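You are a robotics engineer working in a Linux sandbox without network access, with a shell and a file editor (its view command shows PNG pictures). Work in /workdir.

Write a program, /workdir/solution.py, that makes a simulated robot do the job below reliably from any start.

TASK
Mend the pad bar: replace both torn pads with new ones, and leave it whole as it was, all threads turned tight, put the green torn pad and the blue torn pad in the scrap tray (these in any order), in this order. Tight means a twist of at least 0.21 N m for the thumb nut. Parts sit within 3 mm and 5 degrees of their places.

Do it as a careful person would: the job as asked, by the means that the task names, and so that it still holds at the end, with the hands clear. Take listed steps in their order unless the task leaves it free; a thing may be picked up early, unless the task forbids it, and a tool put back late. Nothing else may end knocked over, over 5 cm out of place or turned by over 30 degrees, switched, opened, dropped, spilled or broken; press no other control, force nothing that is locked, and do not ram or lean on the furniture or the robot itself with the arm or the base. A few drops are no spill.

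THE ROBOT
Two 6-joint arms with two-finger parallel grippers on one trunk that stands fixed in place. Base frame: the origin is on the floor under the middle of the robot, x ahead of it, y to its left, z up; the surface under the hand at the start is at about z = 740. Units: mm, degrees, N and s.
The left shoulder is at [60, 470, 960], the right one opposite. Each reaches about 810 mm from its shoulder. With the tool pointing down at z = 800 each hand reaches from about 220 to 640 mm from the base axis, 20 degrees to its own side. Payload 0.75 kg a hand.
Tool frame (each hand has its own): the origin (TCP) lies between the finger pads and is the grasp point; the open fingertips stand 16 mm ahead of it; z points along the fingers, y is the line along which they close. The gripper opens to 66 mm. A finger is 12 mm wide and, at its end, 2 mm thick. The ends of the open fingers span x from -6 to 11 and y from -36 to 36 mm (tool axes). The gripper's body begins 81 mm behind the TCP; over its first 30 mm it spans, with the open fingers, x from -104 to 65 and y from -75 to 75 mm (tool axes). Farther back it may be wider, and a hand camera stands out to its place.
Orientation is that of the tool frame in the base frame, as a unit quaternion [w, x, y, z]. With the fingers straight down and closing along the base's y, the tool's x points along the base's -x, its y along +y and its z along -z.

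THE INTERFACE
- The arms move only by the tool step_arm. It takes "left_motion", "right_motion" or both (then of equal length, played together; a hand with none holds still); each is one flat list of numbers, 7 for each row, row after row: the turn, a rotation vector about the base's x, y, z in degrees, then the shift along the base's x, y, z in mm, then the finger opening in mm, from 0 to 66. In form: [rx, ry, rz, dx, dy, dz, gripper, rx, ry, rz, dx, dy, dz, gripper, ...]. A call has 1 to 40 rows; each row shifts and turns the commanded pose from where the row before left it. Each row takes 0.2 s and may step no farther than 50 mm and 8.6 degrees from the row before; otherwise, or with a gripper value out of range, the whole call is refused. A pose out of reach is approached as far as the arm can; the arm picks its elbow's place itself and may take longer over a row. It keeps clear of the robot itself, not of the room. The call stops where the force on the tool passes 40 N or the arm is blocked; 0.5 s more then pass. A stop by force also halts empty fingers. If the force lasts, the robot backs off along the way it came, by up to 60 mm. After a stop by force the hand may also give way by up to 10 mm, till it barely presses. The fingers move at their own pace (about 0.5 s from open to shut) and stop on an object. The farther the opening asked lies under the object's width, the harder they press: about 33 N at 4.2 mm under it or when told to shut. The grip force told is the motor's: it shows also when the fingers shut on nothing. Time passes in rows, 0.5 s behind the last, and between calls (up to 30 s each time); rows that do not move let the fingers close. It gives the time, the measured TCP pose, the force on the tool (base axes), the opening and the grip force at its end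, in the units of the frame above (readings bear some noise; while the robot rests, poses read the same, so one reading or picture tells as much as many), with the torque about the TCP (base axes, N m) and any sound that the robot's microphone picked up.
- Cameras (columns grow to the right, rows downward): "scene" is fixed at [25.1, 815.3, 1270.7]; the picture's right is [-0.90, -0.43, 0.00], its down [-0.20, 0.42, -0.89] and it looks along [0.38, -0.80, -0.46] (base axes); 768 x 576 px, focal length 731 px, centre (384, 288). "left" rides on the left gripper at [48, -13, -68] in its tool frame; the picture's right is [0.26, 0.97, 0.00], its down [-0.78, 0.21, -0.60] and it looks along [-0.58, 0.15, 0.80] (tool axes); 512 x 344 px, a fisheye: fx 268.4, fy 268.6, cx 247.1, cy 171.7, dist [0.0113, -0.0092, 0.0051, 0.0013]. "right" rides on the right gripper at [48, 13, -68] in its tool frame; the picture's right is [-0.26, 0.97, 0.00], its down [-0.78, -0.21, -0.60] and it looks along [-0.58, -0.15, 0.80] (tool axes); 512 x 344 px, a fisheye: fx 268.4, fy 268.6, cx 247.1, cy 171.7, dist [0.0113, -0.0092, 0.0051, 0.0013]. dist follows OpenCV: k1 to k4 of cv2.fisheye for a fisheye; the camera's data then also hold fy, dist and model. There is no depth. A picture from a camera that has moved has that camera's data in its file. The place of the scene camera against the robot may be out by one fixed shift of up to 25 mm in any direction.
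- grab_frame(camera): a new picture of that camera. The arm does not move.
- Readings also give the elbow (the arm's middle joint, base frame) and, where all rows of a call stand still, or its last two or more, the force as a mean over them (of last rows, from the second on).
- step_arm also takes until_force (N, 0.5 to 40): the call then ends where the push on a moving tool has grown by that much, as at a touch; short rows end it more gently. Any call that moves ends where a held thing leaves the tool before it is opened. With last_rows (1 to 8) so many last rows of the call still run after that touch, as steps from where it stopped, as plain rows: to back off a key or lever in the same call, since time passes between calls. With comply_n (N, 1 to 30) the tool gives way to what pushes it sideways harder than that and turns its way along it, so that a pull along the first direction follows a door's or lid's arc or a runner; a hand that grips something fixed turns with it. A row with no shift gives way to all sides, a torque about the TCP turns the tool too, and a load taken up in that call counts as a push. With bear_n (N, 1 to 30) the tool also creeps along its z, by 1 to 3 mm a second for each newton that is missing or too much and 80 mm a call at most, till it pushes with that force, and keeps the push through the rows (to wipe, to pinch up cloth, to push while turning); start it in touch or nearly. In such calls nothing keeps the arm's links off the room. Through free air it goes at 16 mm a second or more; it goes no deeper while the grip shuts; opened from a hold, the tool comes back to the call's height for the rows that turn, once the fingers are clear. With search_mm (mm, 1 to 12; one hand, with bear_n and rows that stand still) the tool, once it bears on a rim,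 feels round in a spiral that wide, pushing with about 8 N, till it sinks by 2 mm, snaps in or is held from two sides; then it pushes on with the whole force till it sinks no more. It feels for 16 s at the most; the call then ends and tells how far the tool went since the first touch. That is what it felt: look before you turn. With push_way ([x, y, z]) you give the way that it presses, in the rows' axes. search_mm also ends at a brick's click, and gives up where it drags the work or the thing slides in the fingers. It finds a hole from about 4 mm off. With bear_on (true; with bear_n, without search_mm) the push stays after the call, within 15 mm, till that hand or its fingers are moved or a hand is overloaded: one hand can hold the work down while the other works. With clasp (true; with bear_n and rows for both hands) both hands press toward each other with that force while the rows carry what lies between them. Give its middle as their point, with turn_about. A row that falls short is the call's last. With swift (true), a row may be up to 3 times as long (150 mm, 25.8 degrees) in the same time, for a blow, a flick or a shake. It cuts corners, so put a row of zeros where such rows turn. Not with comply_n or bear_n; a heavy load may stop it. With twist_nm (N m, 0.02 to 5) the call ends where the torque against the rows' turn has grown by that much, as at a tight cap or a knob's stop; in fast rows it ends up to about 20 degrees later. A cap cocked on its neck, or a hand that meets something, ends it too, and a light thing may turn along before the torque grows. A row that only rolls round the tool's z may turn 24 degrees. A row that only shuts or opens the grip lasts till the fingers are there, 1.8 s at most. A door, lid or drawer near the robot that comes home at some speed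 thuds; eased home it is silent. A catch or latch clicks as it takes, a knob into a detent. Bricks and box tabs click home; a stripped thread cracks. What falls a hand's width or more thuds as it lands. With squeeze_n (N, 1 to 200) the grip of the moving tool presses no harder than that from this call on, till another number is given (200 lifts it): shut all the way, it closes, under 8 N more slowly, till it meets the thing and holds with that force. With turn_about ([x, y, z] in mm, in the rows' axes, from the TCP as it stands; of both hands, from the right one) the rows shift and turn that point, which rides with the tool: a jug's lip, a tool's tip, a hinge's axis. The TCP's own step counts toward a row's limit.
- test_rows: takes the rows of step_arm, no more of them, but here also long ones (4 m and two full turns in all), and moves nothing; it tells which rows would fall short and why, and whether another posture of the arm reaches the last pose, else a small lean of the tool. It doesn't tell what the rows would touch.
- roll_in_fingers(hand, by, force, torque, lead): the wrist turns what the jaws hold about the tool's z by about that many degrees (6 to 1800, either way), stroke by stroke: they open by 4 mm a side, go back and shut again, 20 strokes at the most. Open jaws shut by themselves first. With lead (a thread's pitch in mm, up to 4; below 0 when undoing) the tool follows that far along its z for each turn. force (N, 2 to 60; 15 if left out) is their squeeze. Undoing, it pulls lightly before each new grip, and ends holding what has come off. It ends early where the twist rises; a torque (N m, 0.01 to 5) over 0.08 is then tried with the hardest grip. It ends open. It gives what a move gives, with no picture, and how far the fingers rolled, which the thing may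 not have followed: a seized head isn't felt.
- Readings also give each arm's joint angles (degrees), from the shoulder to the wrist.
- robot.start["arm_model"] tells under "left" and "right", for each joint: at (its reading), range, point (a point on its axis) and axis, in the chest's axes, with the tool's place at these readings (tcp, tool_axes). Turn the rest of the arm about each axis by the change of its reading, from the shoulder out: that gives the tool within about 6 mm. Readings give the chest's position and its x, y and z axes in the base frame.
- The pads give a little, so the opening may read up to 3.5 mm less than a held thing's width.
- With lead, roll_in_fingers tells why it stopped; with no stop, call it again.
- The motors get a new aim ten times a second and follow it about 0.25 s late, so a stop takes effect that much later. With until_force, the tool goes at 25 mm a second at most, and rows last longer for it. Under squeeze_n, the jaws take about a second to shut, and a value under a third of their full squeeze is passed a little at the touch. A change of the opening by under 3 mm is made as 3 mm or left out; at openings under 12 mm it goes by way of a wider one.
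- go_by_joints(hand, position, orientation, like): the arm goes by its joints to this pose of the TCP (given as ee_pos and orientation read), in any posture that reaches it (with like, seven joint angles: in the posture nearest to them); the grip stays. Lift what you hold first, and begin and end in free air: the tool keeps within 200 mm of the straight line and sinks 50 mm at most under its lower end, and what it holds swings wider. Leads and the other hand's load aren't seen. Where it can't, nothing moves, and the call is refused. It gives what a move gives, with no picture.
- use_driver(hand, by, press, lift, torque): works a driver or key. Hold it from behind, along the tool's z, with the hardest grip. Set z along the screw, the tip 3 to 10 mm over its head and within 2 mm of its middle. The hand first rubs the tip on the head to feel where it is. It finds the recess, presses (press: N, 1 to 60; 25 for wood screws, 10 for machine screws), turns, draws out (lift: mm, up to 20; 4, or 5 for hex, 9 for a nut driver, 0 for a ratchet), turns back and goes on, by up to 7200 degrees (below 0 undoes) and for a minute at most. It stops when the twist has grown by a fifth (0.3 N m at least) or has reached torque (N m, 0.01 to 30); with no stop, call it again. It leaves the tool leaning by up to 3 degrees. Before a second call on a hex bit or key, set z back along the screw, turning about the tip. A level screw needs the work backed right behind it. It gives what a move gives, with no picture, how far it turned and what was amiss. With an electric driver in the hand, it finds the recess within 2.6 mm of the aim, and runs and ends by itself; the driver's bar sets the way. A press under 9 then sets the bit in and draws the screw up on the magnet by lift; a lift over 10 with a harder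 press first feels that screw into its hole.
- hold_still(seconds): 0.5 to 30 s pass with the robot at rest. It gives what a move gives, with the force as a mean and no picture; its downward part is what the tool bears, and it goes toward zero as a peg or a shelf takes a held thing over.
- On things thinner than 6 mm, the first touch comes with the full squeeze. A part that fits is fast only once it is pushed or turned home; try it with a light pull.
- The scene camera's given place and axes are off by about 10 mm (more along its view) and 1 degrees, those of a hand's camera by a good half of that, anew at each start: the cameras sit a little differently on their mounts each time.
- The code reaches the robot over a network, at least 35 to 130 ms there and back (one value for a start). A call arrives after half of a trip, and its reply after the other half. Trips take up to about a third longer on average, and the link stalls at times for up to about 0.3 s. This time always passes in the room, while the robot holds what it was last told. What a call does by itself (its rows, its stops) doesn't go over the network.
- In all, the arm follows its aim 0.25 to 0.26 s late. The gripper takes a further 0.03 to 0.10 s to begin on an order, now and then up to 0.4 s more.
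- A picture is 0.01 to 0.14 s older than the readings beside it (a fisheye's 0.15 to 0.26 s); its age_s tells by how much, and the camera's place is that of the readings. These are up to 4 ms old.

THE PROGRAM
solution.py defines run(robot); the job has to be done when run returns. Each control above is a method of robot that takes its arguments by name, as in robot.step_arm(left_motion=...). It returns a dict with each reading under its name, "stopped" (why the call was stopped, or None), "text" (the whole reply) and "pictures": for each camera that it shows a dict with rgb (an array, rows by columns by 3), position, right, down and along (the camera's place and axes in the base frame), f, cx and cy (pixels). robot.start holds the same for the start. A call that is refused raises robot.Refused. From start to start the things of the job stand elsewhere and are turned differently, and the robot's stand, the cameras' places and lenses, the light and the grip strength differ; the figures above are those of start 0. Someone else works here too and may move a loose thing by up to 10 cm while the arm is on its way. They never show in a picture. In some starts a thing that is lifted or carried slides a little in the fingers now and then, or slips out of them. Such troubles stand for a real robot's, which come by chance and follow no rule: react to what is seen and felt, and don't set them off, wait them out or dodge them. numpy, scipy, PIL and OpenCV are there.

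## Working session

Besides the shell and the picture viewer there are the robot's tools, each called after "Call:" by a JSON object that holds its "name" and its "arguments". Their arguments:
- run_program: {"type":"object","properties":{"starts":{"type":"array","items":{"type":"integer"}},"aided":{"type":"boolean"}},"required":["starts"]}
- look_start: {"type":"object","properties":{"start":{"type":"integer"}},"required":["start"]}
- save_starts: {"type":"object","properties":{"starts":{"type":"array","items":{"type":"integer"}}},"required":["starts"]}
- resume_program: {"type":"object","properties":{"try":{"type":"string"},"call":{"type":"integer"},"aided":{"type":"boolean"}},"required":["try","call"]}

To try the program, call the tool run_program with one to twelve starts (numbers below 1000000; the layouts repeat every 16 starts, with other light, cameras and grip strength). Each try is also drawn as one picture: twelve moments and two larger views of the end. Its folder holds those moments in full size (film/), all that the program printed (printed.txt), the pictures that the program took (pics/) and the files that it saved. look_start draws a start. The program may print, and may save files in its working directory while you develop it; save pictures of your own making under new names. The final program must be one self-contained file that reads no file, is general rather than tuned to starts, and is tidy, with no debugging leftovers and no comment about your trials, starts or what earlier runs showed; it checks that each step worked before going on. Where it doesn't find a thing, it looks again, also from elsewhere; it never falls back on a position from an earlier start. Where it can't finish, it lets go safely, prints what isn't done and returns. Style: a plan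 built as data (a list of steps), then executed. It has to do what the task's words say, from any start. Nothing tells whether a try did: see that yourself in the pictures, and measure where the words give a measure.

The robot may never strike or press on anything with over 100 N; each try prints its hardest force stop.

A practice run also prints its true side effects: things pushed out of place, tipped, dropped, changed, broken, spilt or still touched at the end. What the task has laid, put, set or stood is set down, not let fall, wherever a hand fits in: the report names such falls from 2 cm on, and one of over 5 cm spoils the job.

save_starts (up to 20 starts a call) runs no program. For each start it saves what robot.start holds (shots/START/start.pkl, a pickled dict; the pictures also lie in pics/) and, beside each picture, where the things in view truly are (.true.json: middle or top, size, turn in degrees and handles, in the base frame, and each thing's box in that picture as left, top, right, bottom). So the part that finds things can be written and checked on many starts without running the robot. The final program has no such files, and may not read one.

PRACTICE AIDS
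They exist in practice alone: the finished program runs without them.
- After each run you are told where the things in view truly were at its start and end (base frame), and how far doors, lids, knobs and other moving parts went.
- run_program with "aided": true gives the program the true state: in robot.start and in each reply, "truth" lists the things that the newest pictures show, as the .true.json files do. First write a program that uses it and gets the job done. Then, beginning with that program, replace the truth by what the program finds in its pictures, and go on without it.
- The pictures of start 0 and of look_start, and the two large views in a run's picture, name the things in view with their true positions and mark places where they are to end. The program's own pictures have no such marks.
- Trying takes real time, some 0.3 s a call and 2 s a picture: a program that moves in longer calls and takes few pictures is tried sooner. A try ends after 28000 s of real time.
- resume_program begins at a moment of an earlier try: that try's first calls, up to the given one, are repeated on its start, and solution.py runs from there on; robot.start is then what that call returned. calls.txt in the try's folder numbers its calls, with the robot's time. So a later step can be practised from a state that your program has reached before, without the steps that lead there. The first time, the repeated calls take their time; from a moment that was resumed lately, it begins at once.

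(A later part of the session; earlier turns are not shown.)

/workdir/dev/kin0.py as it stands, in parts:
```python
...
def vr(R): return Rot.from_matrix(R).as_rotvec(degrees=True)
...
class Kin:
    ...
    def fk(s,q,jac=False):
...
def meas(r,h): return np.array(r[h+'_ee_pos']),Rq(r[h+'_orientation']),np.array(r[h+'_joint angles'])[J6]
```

Call:
{"name": "run_program", "arguments": {"starts": [9,6,15], "aided": true}}

```text
start 9: the program ran to its end; ended at 153 s after 143 calls; force stops 0; side effects: none; picture: runs/004_start9/film.png
truly, at the start (base frame, mm): silicone pad middle [284.0, -153.0, 763.0], turned -48.0 degrees; silicone pad middle [385.0, 82.0, 783.0], turned -90.0 degrees; silicone pad middle [385.0, 18.0, 783.0], turned -90.0 degrees; silicone pad middle [512.0, -85.0, 763.0], turned -109.0 degrees; clamp plate middle [385.0, 50.0, 776.0], turned -90.0 degrees; steel spacer middle [385.0, 192.0, 792.0], turned -90.0 degrees; steel spacer middle [385.0, -92.0, 792.0], turned -90.0 degrees; thumb nut middle [385.0, 192.0, 813.0], turned -90.0 degrees; thumb nut middle [385.0, -92.0, 813.0], turned -90.0 degrees; torn pad middle [385.0, 146.0, 783.0], turned -90.0 degrees; torn pad middle [385.0, -46.0, 783.0], turned -90.0 degrees; scrap tray top [460.0, -275.0, 744.0], turned -90.0 degrees; scrap tray middle [460.0, -275.0, 755.0], turned -90.0 degrees; pad bar leaflet middle [663.0, 50.0, 873.0], turned -91.0 degrees
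truly, at the end (base frame, mm): silicone pad middle [284.0, -153.0, 763.0], turned -48.0 degrees; silicone pad middle [385.0, 82.0, 783.0], turned -90.0 degrees; silicone pad middle [385.0, 18.0, 783.0], turned -90.0 degrees; silicone pad middle [512.0, -85.0, 763.0], turned -109.0 degrees; clamp plate middle [385.0, 50.0, 776.0], turned -90.0 degrees; steel spacer middle [385.0, 192.0, 792.0], turned -90.0 degrees; steel spacer middle [385.0, -92.0, 792.0], turned -90.0 degrees; thumb nut middle [385.0, 192.0, 813.0], turned -90.0 degrees; thumb nut middle [385.0, -92.0, 813.0], turned -90.0 degrees; torn pad middle [385.0, 146.0, 783.0], turned -90.0 degrees; torn pad middle [385.0, -46.0, 783.0], turned -90.0 degrees; scrap tray middle [460.0, -275.0, 755.0], turned -90.0 degrees

start 6: the program ran to its end; ended at 158 s after 143 calls; force stops 0; side effects: none; picture: runs/004_start6/film.png
truly, at the start (base frame, mm): silicone pad middle [230.0, -100.0, 763.0], turned 135.0 degrees; silicone pad middle [335.0, 182.0, 783.0], turned -90.0 degrees; silicone pad middle [335.0, 118.0, 783.0], turned -90.0 degrees; silicone pad middle [439.0, 152.0, 763.0], turned -63.0 degrees; clamp plate middle [335.0, 150.0, 776.0], turned -90.0 degrees; steel spacer middle [335.0, 292.0, 792.0], turned -90.0 degrees; steel spacer middle [335.0, 8.0, 792.0], turned -90.0 degrees; thumb nut middle [335.0, 292.0, 813.0], turned -90.0 degrees; thumb nut middle [335.0, 8.0, 813.0], turned -90.0 degrees; torn pad middle [335.0, 246.0, 783.0], turned -90.0 degrees; torn pad middle [335.0, 54.0, 783.0], turned -90.0 degrees; scrap tray top [326.0, -260.0, 744.0], turned -157.0 degrees; pad bar leaflet middle [597.0, 158.0, 873.0], turned -88.0 degrees;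 scrap tray middle [326.0, -260.0, 755.0], turned -157.0 degrees
truly, at the end (base frame, mm): silicone pad middle [230.0, -100.0, 763.0], turned 135.0 degrees; silicone pad middle [335.0, 182.0, 783.0], turned -90.0 degrees; silicone pad middle [335.0, 118.0, 783.0], turned -90.0 degrees; silicone pad middle [439.0, 152.0, 763.0], turned -63.0 degrees; clamp plate middle [335.0, 150.0, 776.0], turned -90.0 degrees; steel spacer middle [335.0, 292.0, 792.0], turned -90.0 degrees; steel spacer middle [335.0, 8.0, 792.0], turned -90.0 degrees; thumb nut middle [335.0, 292.0, 813.0], turned -90.0 degrees; thumb nut middle [335.0, 8.0, 813.0], turned -90.0 degrees; torn pad middle [335.0, 246.0, 783.0], turned -90.0 degrees; torn pad middle [335.0, 54.0, 783.0], turned -90.0 degrees; scrap tray top [326.0, -260.0, 744.0], turned -157.0 degrees; scrap tray middle [326.0, -260.0, 755.0], turned -157.0 degrees

start 15: the program ran to its end; ended at 164 s after 143 calls; force stops 0; side effects: none; picture: runs/004_start15/film.png
truly, at the start (base frame, mm): silicone pad middle [253.0, -99.0, 763.0], turned -2.0 degrees; silicone pad middle [385.0, 132.0, 783.0], turned -90.0 degrees; silicone pad middle [385.0, 68.0, 783.0], turned -90.0 degrees; silicone pad middle [298.0, 130.0, 763.0], turned -94.0 degrees; clamp plate middle [385.0, 100.0, 776.0], turned -90.0 degrees; steel spacer middle [385.0, 242.0, 792.0], turned -90.0 degrees; steel spacer middle [385.0, -42.0, 792.0], turned -90.0 degrees; thumb nut middle [385.0, 242.0, 813.0], turned -90.0 degrees; thumb nut middle [385.0, -42.0, 813.0], turned -90.0 degrees; torn pad middle [385.0, 196.0, 783.0], turned -90.0 degrees; torn pad middle [385.0, 4.0, 783.0], turned -90.0 degrees; scrap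 tray top [460.0, -225.0, 744.0], turned -90.0 degrees; scrap tray middle [460.0, -225.0, 755.0], turned -90.0 degrees; pad bar leaflet middle [602.0, 115.0, 873.0], turned -81.0 degrees
truly, at the end (base frame, mm): silicone pad middle [253.0, -99.0, 763.0], turned -2.0 degrees; silicone pad middle [385.0, 132.0, 783.0], turned -90.0 degrees; silicone pad middle [385.0, 68.0, 783.0], turned -90.0 degrees; silicone pad middle [298.0, 130.0, 763.0], turned -94.0 degrees; clamp plate middle [385.0, 100.0, 776.0], turned -90.0 degrees; steel spacer middle [385.0, 242.0, 792.0], turned -90.0 degrees; steel spacer middle [385.0, -42.0, 792.0], turned -90.0 degrees; thumb nut middle [385.0, 242.0, 813.0], turned -90.0 degrees; thumb nut middle [385.0, -42.0, 813.0], turned -90.0 degrees; torn pad middle [385.0, 196.0, 783.0], turned -90.0 degrees; torn pad middle [385.0, 4.0, 783.0], turned -90.0 degrees; scrap tray top [460.0, -225.0, 744.0], turned -90.0 degrees; scrap tray middle [460.0, -225.0, 755.0], turned -90.0 degrees
```

```bash
ls /workdir/runs
```

```text
002_start10
003_start12
004_start15
004_start6
004_start9
```

```bash
cd /workdir; cat > dev/an1.py <<'EOF'
exec(open('dev/kin0.py').read())
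np.set_printoptions(precision=2,suppress=True,linewidth=200)
import matplotlib; 
EOF
python3 -c "import matplotlib" ; cat > dev/an1.py <<'EOF'
exec(open('dev/kin0.py').read())
np.set_printoptions(precision=2,suppress=True,linewidth=200)
for st in (9,6,15):
    D=pickle.load(open(f'runs/004_start{st}/log.pkl','rb'))
    for h in ('left','right'):
        K=Kin(D['start'],h); qp=K.q0; E=[];S=[];FE=[]
        for l in D['log']:
            if l['h']!=h: continue
            p,R,q=meas(l['r'],h); p1,R1,J=K.fk(q,True); FE.append(np.r_[p1-p,vr(R1@R.T)])
            e=l['qc']-q
            if l['tag']=='rand': E.append(e);S.append(np.sign(q-qp)*(abs(q-qp)>1))
            if l['tag']=='hyst' and st==9 and h=='left':
                tau=J.T@np.r_[np.array(l['r'][h+'_force'])/1000*180/np.pi,l['r'][h+'_moment']]
                print(l['qc']-qp0,e,tau)
            if l['tag']!='hyst': qp0=l['qc']
            qp=q
        E=np.array(E);S=np.array(S)
        print(st,h,'fk err',np.abs(FE).max(0))
        for sg in (1,-1): print('   ',sg,np.array([E[S[:,j]==sg,j].mean() for j in range(6)]),np.array([E[S[:,j]==sg,j].std() for j in range(6)]))
EOF
python3 dev/an1.py
```

```text
[ 0.8  0.8  1.   1.  -1.   1. ] [ 0.17  0.36 -0.47  0.43  0.34 -0.1 ] [-0.07 -0.9  -2.37 -0.22 -1.19 -0.16]
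[ 1.6  1.6  2.   2.  -2.   2. ] [ 0.17  1.06 -0.47  0.33  0.34 -0.1 ] [-0.62 -1.25 -1.3  -0.41 -0.35 -0.14]
[ 1.2  1.2  1.5  1.5 -1.5  1.5] [-0.23  0.56 -0.97 -0.07  0.64 -0.4 ] [-0.08 -0.08 -0.21  0.18 -0.17  0.19]
[ 0.8  0.8  1.   1.  -1.   1. ] [-0.53  0.16 -1.37  0.23  0.54 -0.7 ] [0.18 1.75 2.61 0.26 1.01 0.16]
[ 0.4  0.4  0.5  0.5 -0.5  0.5] [-0.43 -0.24 -1.27  0.13  0.44 -0.3 ] [0.16 2.03 1.62 0.23 0.21 0.14]
[ 0. -0.  0. -0. -0.  0.] [-0.53 -0.44 -1.47  0.03  0.74 -0.7 ] [0.5  2.6  1.73 0.41 0.01 0.16]
[-0.4 -0.4 -0.5 -0.5  0.5 -0.5] [-0.43 -0.54 -1.27 -0.07  0.44 -0.4 ] [0.45 2.57 1.87 0.42 0.12 0.18]
[-0.8 -0.8 -1.  -1.   1.  -1. ] [-0.43 -0.44 -1.37  0.13  0.54 -0.2 ] [ 0.09  1.99  1.51  0.06  0.25 -0.09]
[-1.2 -1.2 -1.5 -1.5  1.5 -1.5] [-0.53 -0.44 -1.37  0.03  0.54 -0.5 ] [-0.1   2.87  1.96  0.2   0.11  0.16]
[-1.6 -1.6 -2.  -2.   2.  -2. ] [-0.43 -0.44 -1.17 -0.07  0.34 -0.2 ] [ 0.61  2.2   1.21  0.45 -0.01  0.11]
[-1.2 -1.2 -1.5 -1.5  1.5 -1.5] [-0.03 -0.04 -0.67  0.33  0.24  0.1 ] [-0.1   0.86  0.61 -0.2  -0.02 -0.15]
[-0.8 -0.8 -1.  -1.   1.  -1. ] [ 0.17  0.36 -0.27  0.43  0.34 -0.1 ] [-0.24 -1.13 -2.09 -0.25 -0.99 -0.07]
[-0.4 -0.4 -0.5 -0.5  0.5 -0.5] [ 0.17  0.86 -0.37  0.43  0.34  0.2 ] [ 0.09 -1.86 -1.86 -0.17 -0.43 -0.16]
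[ 0. -0.  0. -0. -0.  0.] [ 0.17  0.76 -0.17  0.53  0.14 -0.1 ] [-0.09 -1.37 -1.36 -0.21 -0.36 -0.14]
[ 0.4  0.4  0.5  0.5 -0.5  0.5] [ 0.17  0.76 -0.37  0.53  0.14  0.1 ] [ 0.2  -1.26 -0.18 -0.11  0.3  -0.14]
[ 0.8  0.8  1.   1.  -1.   1. ] [ 0.17  0.96 -0.47  0.63  0.54 -0.1 ] [-0.18 -1.69 -1.63 -0.29 -0.35 -0.14]
[ 1.2  1.2  1.5  1.5 -1.5  1.5] [ 0.17  0.86 -0.37  0.73  0.44 -0.3 ] [-0.15 -1.72 -1.3  -0.21 -0.12 -0.12]
[ 1.6  1.6  2.   2.  -2.   2. ] [ 0.17  0.96 -0.47  0.53  0.44  0.  ] [-0.21 -1.85 -1.7  -0.29 -0.35 -0.15]
9 left fk err [0.62 0.59 0.61 0.14 0.17 0.19]
    1 [ 0.06  0.44  0.07  0.66  0.33 -0.15] [0.3  0.31 0.41 0.64 0.39 0.53]
    -1 [-0.47 -0.73 -1.04  0.33 -0.05 -0.5 ] [0.34 0.38 0.47 0.73 0.4  0.72]
9 right fk err [0.62 0.57 0.65 0.19 0.15 0.14]
    1 [ 0.05  0.2  -0.08  0.63 -0.24 -0.1 ] [0.28 0.4  0.28 0.77 0.63 0.22]
    -1 [-0.18 -1.06 -0.52  0.26 -0.37 -0.22] [0.26 0.4  1.05 0.52 0.6  0.48]
6 left fk err [0.46 0.55 0.53 0.16 0.12 0.16]
    1 [-0.04  0.75  0.08  0.58  0.02 -0.26] [0.4  0.3  0.41 0.66 0.52 0.73]
    -1 [-0.22 -0.11 -1.13  0.02 -0.44 -0.19] [0.27 0.54 0.58 0.87 0.61 0.52]
6 right fk err [0.68 0.52 0.6  0.15 0.12 0.14]
    1 [-0.07  1.29 -1.31 -0.05  0.98 -0.12] [0.17 0.55 0.54 0.73 0.61 0.16]
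    -1 [-0.21  0.04 -2.5   0.43  0.53 -0.36] [0.23 0.98 1.21 0.59 0.68 0.1 ]
15 left fk err [0.55 0.57 0.69 0.15 0.15 0.12]
    1 [ 0.06  0.73 -0.21  0.35  0.62  0.11] [0.37 0.32 0.53 0.73 0.53 0.69]
    -1 [-0.17 -0.48 -1.52 -0.21 -0.04 -0.11] [0.29 0.35 0.81 0.83 0.51 0.39]
15 right fk err [0.57 0.62 0.64 0.15 0.14 0.1 ]
    1 [-0.05  0.27 -0.74  0.6   0.73 -0.15] [0.26 0.76 0.09 0.81 0.47 0.28]
    -1 [-0.21 -0.89 -0.71  0.44 -0.09 -0.19] [0.29 0.36 1.54 0.65 0.81 0.2 ]Traceback (most recent call last):
  File "<string>", line 1, in <module>
    import matplotlib
ModuleNotFoundError: No module named 'matplotlib'
```

```bash
cd /workdir; cat > dev/an2.py <<'EOF'
exec(open('dev/kin0.py').read())
np.set_printoptions(precision=1,suppress=True,linewidth=200,floatmode='fixed',sign=' ')
D=pickle.load(open(f'runs/004_start15/log.pkl','rb'))
for h in ('left',):
    K=Kin(D['start'],h); qp=K.q0
    for l in D['log']:
        if l['h']!=h: continue
        p,R,q=meas(l['r'],h)
        if l['tag']!='hyst': print(l['tag'][:1],(q-qp).round().astype(int),l['qc']-q,p-l['cmd'][0],vr(R@l['cmd'][1].T))
        qp=q
EOF
python3 dev/an2.py; python3 -c "
import pickle,cv2,numpy as np
ims=[]
for st in (9,6):
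  D=pickle.load(open(f'runs/004_start{st}/log.pkl','rb'))
  ims+=[l['pic']['rgb'][...,::-1] for l in D['log'] if l['tag']=='finger'][:4 if st==9 else 8]
ims=[(255*(i/255.)**.6).astype(np.uint8) for i in ims]
cv2.imwrite('/tmp/a.png',np.vstack([np.hstack(ims[4*k:4*k+4]) for k in range(3)]))
"
```

```text
 [-41 -39  43   1  -5 -41] [-0.1 -0.1  1.1 -0.6 -0.9 -0.0] [ 1.7 -2.6  5.4] [-0.6 -0.1  0.1]
 [ -2  22  12   3 -20  -4] [ 0.1  2.1  0.3 -0.7 -1.3  0.5] [ 1.4 -1.8 10.0] [-0.8 -1.0  0.1]
f [ 0  0  0  0  0  0] [ 0.2  2.0  0.1 -0.7 -1.1  0.5] [ 0.7 -1.6  9.1] [-0.8 -0.9  0.1]
f [ 0  0  0  0  0  0] [ 0.2  1.8  0.1 -0.7 -1.2  0.5] [ 0.2 -1.4  8.6] [-0.8 -0.7  0.1]
f [ 0  0  0  0  0  0] [ 0.4  1.8  0.1 -0.9 -1.2  0.9] [ 0.0 -1.4  8.4] [-0.9 -0.6  0.0]
f [ 0  0  0  0  0  0] [ 0.4  1.8  0.1 -0.7 -1.2  0.9] [-0.1 -0.9  8.4] [-0.8 -0.6 -0.1]
 [  1 -23 -11  -2  20   3] [ 0.9  0.1 -0.0 -1.0 -0.9  1.0] [-2.8  0.6  0.4] [-0.9  0.8  0.1]
 [ 40  38 -35  -1  -4  40] [ 0.2  0.8 -0.6 -0.3 -0.2  0.4] [-1.3  3.0  3.1] [-0.2  0.1  0.0]
r [  2  24 -28   9  14 -14] [ 0.3  0.5 -1.2 -0.3  0.4 -0.5] [-0.3  3.3 -0.6] [ 0.0  0.3  0.9]
r [  3  -2   1  -8 -14  48] [ 0.0 -0.8 -1.2  0.4  0.2  0.2] [ -1.8   4.6 -14.5] [ 1.7  0.7 -0.2]
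r [ -1  13 -25   5  18 -29] [-0.2  1.0 -2.3  0.2  1.3 -0.5] [-3.4  0.7 -2.3] [ 0.2 -0.1  0.3]
r [ -2 -15  34   5 -15   0] [-0.4 -0.5 -0.5  0.4  0.6 -0.2] [-2.6  0.0 -7.1] [ 0.7  0.1 -0.2]
r [ -8 -26  46   3 -35 -30] [ 0.0  0.1 -0.1 -0.6 -0.3 -0.2] [-2.0  0.6  0.2] [-0.1  0.6  0.5]
r [ 12  19 -29 -14  26 -18] [ 0.7  1.0 -1.4 -1.3  0.6  0.5] [-1.5  4.9  0.6] [-0.7  1.0  0.8]
r [ -6 -16   9 -12   3  48] [-0.0 -0.0 -0.3 -0.3  0.4  1.0] [-0.9 -0.7 -2.1] [-0.2  0.3 -0.8]
r [ 15  26 -29  -1   6  -7] [ 0.2  0.7 -1.5 -0.3  0.7 -0.1] [-1.1  3.5 -0.7] [-0.1  0.3  0.2]
r [-18 -22  28  23 -20  29] [-0.5 -0.5 -0.1  1.0  0.1 -0.8] [-2.1 -0.1 -4.3] [ 1.0 -0.0 -0.2]
r [ -6  -7   4 -15   5 -63] [-0.0 -0.5  0.4 -1.2 -0.3  0.3] [-1.8 -2.9 -1.9] [-0.4  1.1  0.1]
r [ 11  22 -35  12  32  76] [-0.2  0.5 -0.5  1.2 -0.1 -0.2] [ 0.6  3.4  0.6] [ 0.9 -1.0 -0.1]
r [  2 -11  20 -16 -23  28] [-0.3 -1.1  0.9  1.1 -1.1 -0.3] [ 0.8  0.5 -4.7] [ 1.8 -0.0 -0.3]
r [   3   18  -28   19   -1 -116] [ 0.5  0.5 -1.6 -0.8  0.5  0.1] [-0.0  5.1 -3.6] [ 0.2  1.0  0.5]
r [-19 -20  43  -9  -1  32] [ 0.3 -0.4 -0.2 -0.6  0.3  1.1] [-1.1  0.2 -3.4] [-0.4  0.7 -0.5]
r [  9  11 -21  19   1  -2] [ 0.3  0.8 -1.7 -0.4  0.7 -0.2] [-2.3  4.6 -1.0] [-0.0  0.4  0.8]
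r [ 18   2 -15 -34   4  83] [-0.4  0.4 -1.1  1.0 -0.1 -0.2] [-1.8  4.1 -2.1] [ 1.2 -0.6 -0.3]
r [ -1  11 -14   2   5 -37] [-0.6  1.4 -3.1  0.7  1.5 -0.8] [-4.9  2.9 -2.3] [ 0.3 -0.5 -0.2]
r [-13  -6  13   9  12  -4] [-0.3 -0.7 -0.5  0.7  0.8 -0.2] [ 0.0 -0.1 -8.8] [ 0.8 -0.3 -0.3]
r [  2   4  -6  22 -10  35] [-0.5  0.3  0.1  1.7 -0.3 -0.9] [ 0.5  1.9  1.5] [ 1.2 -1.4  0.1]
r [  -8  -19   35    0  -12 -119] [ 0.2 -0.4 -0.5 -1.1 -0.2  0.4] [-3.4  0.9 -3.7] [-0.1  1.3  0.3]
r [ 19  17 -25 -36   8  54] [ 0.1  1.1 -2.0 -0.7  1.1  0.8] [-3.4  3.4 -0.8] [-0.2  0.8 -0.8]
r [ -5   0 -12  10   8  26] [-0.3  0.6 -2.1  0.5  1.0  0.5] [-3.4  2.6 -4.0] [ 0.6 -0.1 -1.1]
 [-19 -22  47   8 -29 -26] [ 0.2  0.1 -1.1 -0.2  0.8  0.1] [-2.2  2.8 -4.0] [ 0.0  0.2  0.1]
 [  6  -4 -14  -2  19   6] [ 0.1  0.0 -1.3 -0.4  0.3  0.4] [-3.3  4.0 -6.2] [ 0.5  0.9 -0.1]
 [-40 -40  33   1   5 -39] [ 0.7  0.6  0.7 -1.0 -0.9  0.7] [-0.3 -0.6  5.9] [-1.0 -0.2  0.2]
```

View /tmp/a.png

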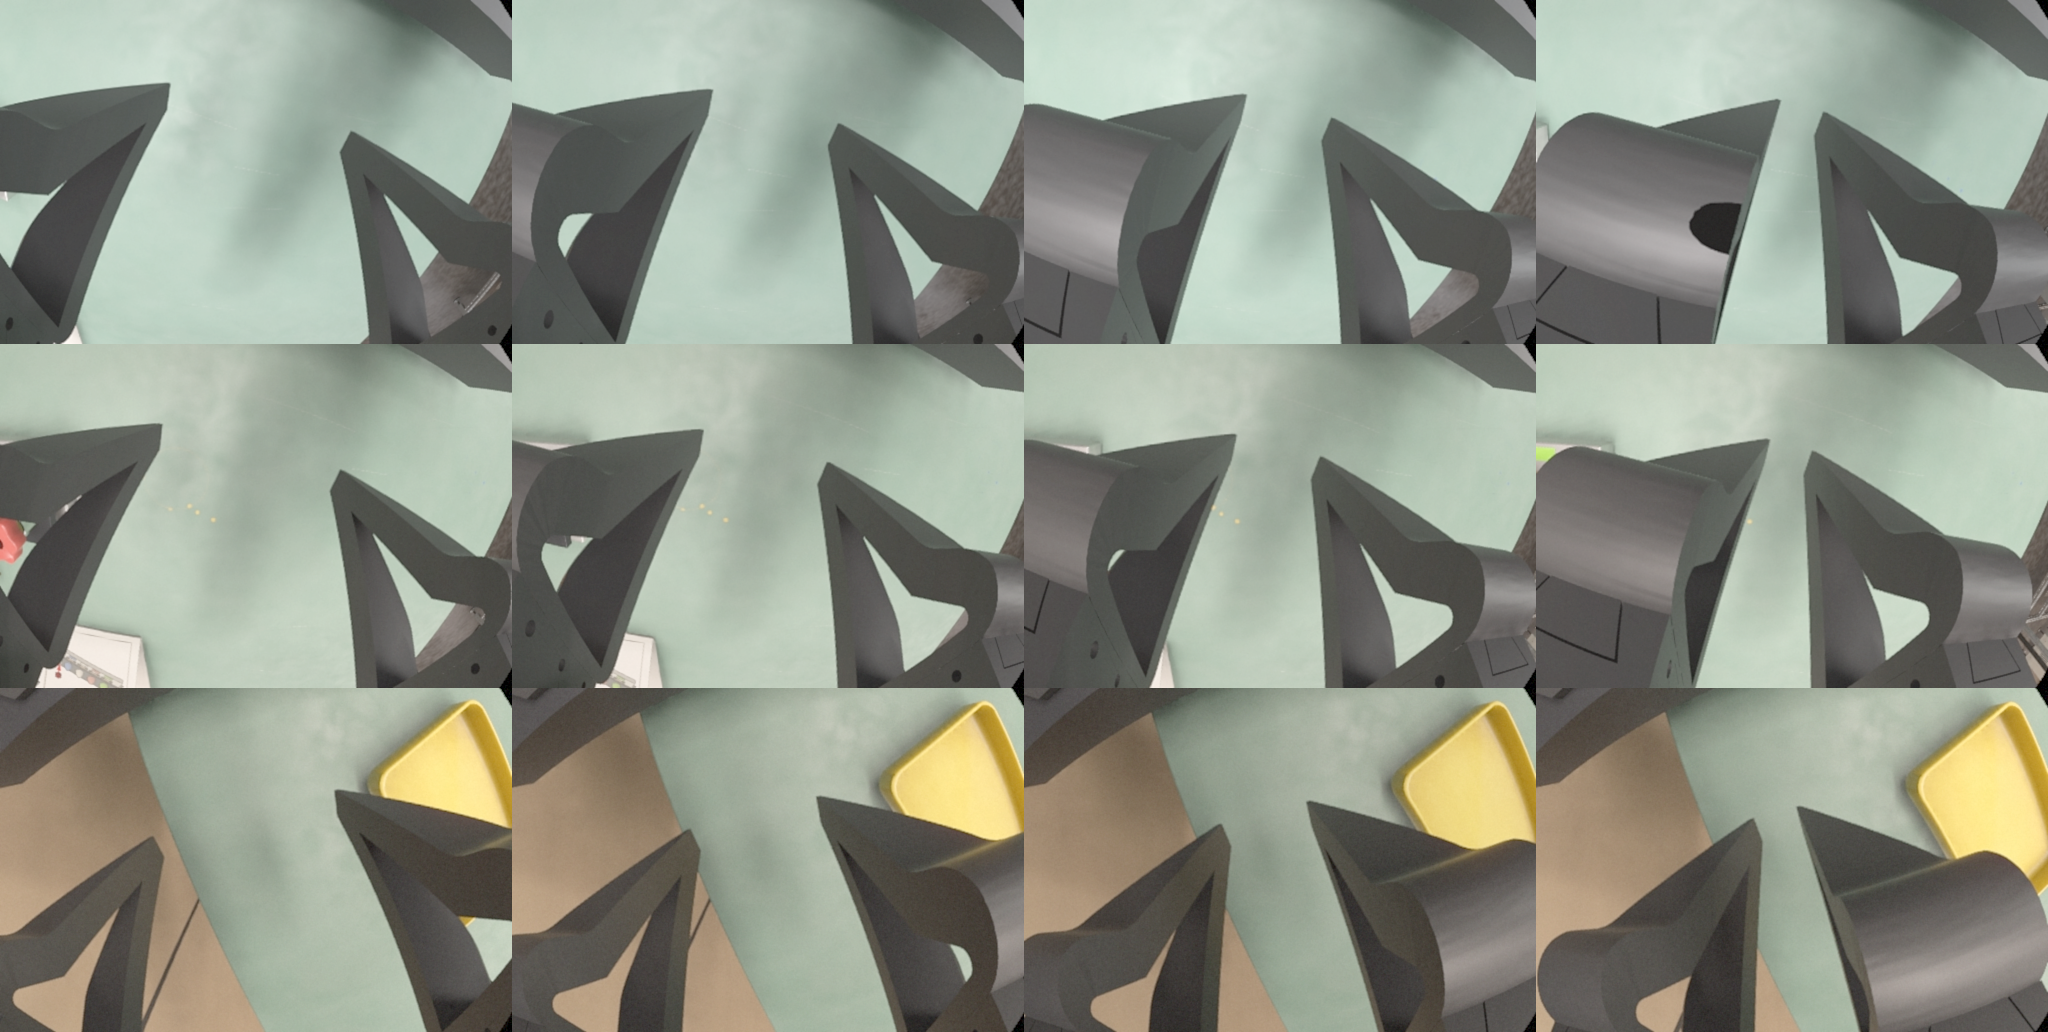

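```bash
cd /workdir; cat > dev/fing1.py <<'EOF'
exec(open('dev/kin0.py').read())
import cv2
from scipy.optimize import least_squares
from scipy.ndimage import map_coordinates
np.set_printoptions(precision=2,suppress=True,linewidth=200)
def rays(P,uv):
    x=(uv[...,0]-P['cx'])/P['f']; y=(uv[...,1]-P['cy'])/P['fy']; r=np.hypot(x,y)+1e-12; th=r.copy(); k=P['dist']
    for i in range(6): t2=th*th; th=r/(1+t2*(k[0]+t2*(k[1]+t2*(k[2]+t2*k[3]))))
    return np.stack([x/r*np.sin(th),y/r*np.sin(th),np.cos(th)],-1)
def proj(P,X):
    r=np.hypot(X[...,0],X[...,1])+1e-12; th=np.arctan2(r,X[...,2]); t2=th*th;k=P['dist']; d=th*(1+t2*(k[0]+t2*(k[1]+t2*(k[2]+t2*k[3]))))
    return np.stack([P['cx']+P['f']*d*X[...,0]/r,P['cy']+P['fy']*d*X[...,1]/r],-1)
D=pickle.load(open('runs/004_start9/log.pkl','rb'))
for h in ('left','right'):
  M=[]
  for l in D['log']:
    if l['h']==h and l['pic'] is not None:
        P=l['pic']; K=Kin(D['start'],h); p,R,q=meas(l['r'],h)
        M.append(np.c_[R.T@np.array([P['right'],P['down'],P['along']]).T,R.T@(P['position']-p)])
  np.set_printoptions(precision=4); print(np.mean(M,0), np.std(M,0).max(0)); np.set_printoptions(precision=2)
  if h=='left': ML=np.mean(M,0)
F=[l for l in D['log'] if l['tag']=='finger'][:4]
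P=F[0]['pic']; print([l['r']['left_width'] for l in F])
def tri(pts,sg):
    A=[];b=[]
    for l,uv in zip(F,pts):
        if uv is None: continue
        d=ML[:,:3]@rays(P,np.array(uv,float)); o=ML[:,3]-[0,sg*l['r']['left_width']/2,0]
        Q=np.eye(3)-np.outer(d,d); A.append(Q);b.append(Q@o)
    return np.linalg.lstsq(np.vstack(A),np.concatenate(b),rcond=None)[0]
o=lambda pts:[None if p is None else (p[0]-512*i,p[1]) for i,p in enumerate(pts)]
print('A tip top',tri(o([(170,84),(712,90),(1247,94),(1780,99)]),-1))
print('A tip bot',tri(o([(166,108),(709,113),(1243,117),None]),-1))
print('A apex',tri(o([(143,124),(693,129),(1229,133),None]),-1))
print('B tip top',tri(o([(351,131),(838,124),(1331,118),(1823,112)]),1))
print('B tip bot',tri(o([(340,152),(828,147),(1322,141),(1814,134)]),1))
print('B apex',tri(o([(365,175),(848,168),(1337,161),(1825,154)]),1))
print('B knee',tri(o([(461,221),(960,210),(1449,205),(1930,200)]),1))
print('B knee in',tri(o([(441,261),(933,261),(1420,261),(1903,258)]),1))
EOF
python3 dev/fing1.py; python3 -c "
import pickle,cv2,numpy as np
D=pickle.load(open(f'runs/004_start9/log.pkl','rb'))
ims=[l['pic']['rgb'][...,::-1] for l in D['log'] if l['tag']=='rand' and l['h']=='left']
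ims=[cv2.resize(ims[i],None,fx=2,fy=2,interpolation=cv2.INTER_CUBIC) for i in (0,3,8,12)]
cv2.imwrite('/tmp/a.png',np.vstack([np.hstack(ims[2*k:2*k+2]) for k in range(2)]))
"
```

```text
[[  0.2559  -0.7763  -0.5761  47.1584]
 [  0.9667   0.2045   0.1538 -11.4371]
 [ -0.0015  -0.5963   0.8028 -66.8335]] [0.001  0.0008 0.001  0.5599]
[[ -0.2559  -0.7763  -0.576   46.7239]
 [  0.9667  -0.2064  -0.1514  12.425 ]
 [ -0.0014  -0.5955   0.8033 -67.4965]] [0.0009 0.001  0.0011 0.2721]
[65.9, 45.1, 30.0, 15.1]
A tip top [15.22  3.69 17.68]
A tip bot [ 8.46  4.37 13.44]
A apex [ 9.97  1.68 -1.97]
B tip top [14.99  3.59 16.44]
B tip bot [ 5.64  3.43 16.17]
B apex [11.78  2.1  -6.14]
B knee [ 24.07  16.06 -34.1 ]
B knee in [ 12.18  15.51 -38.42]
```

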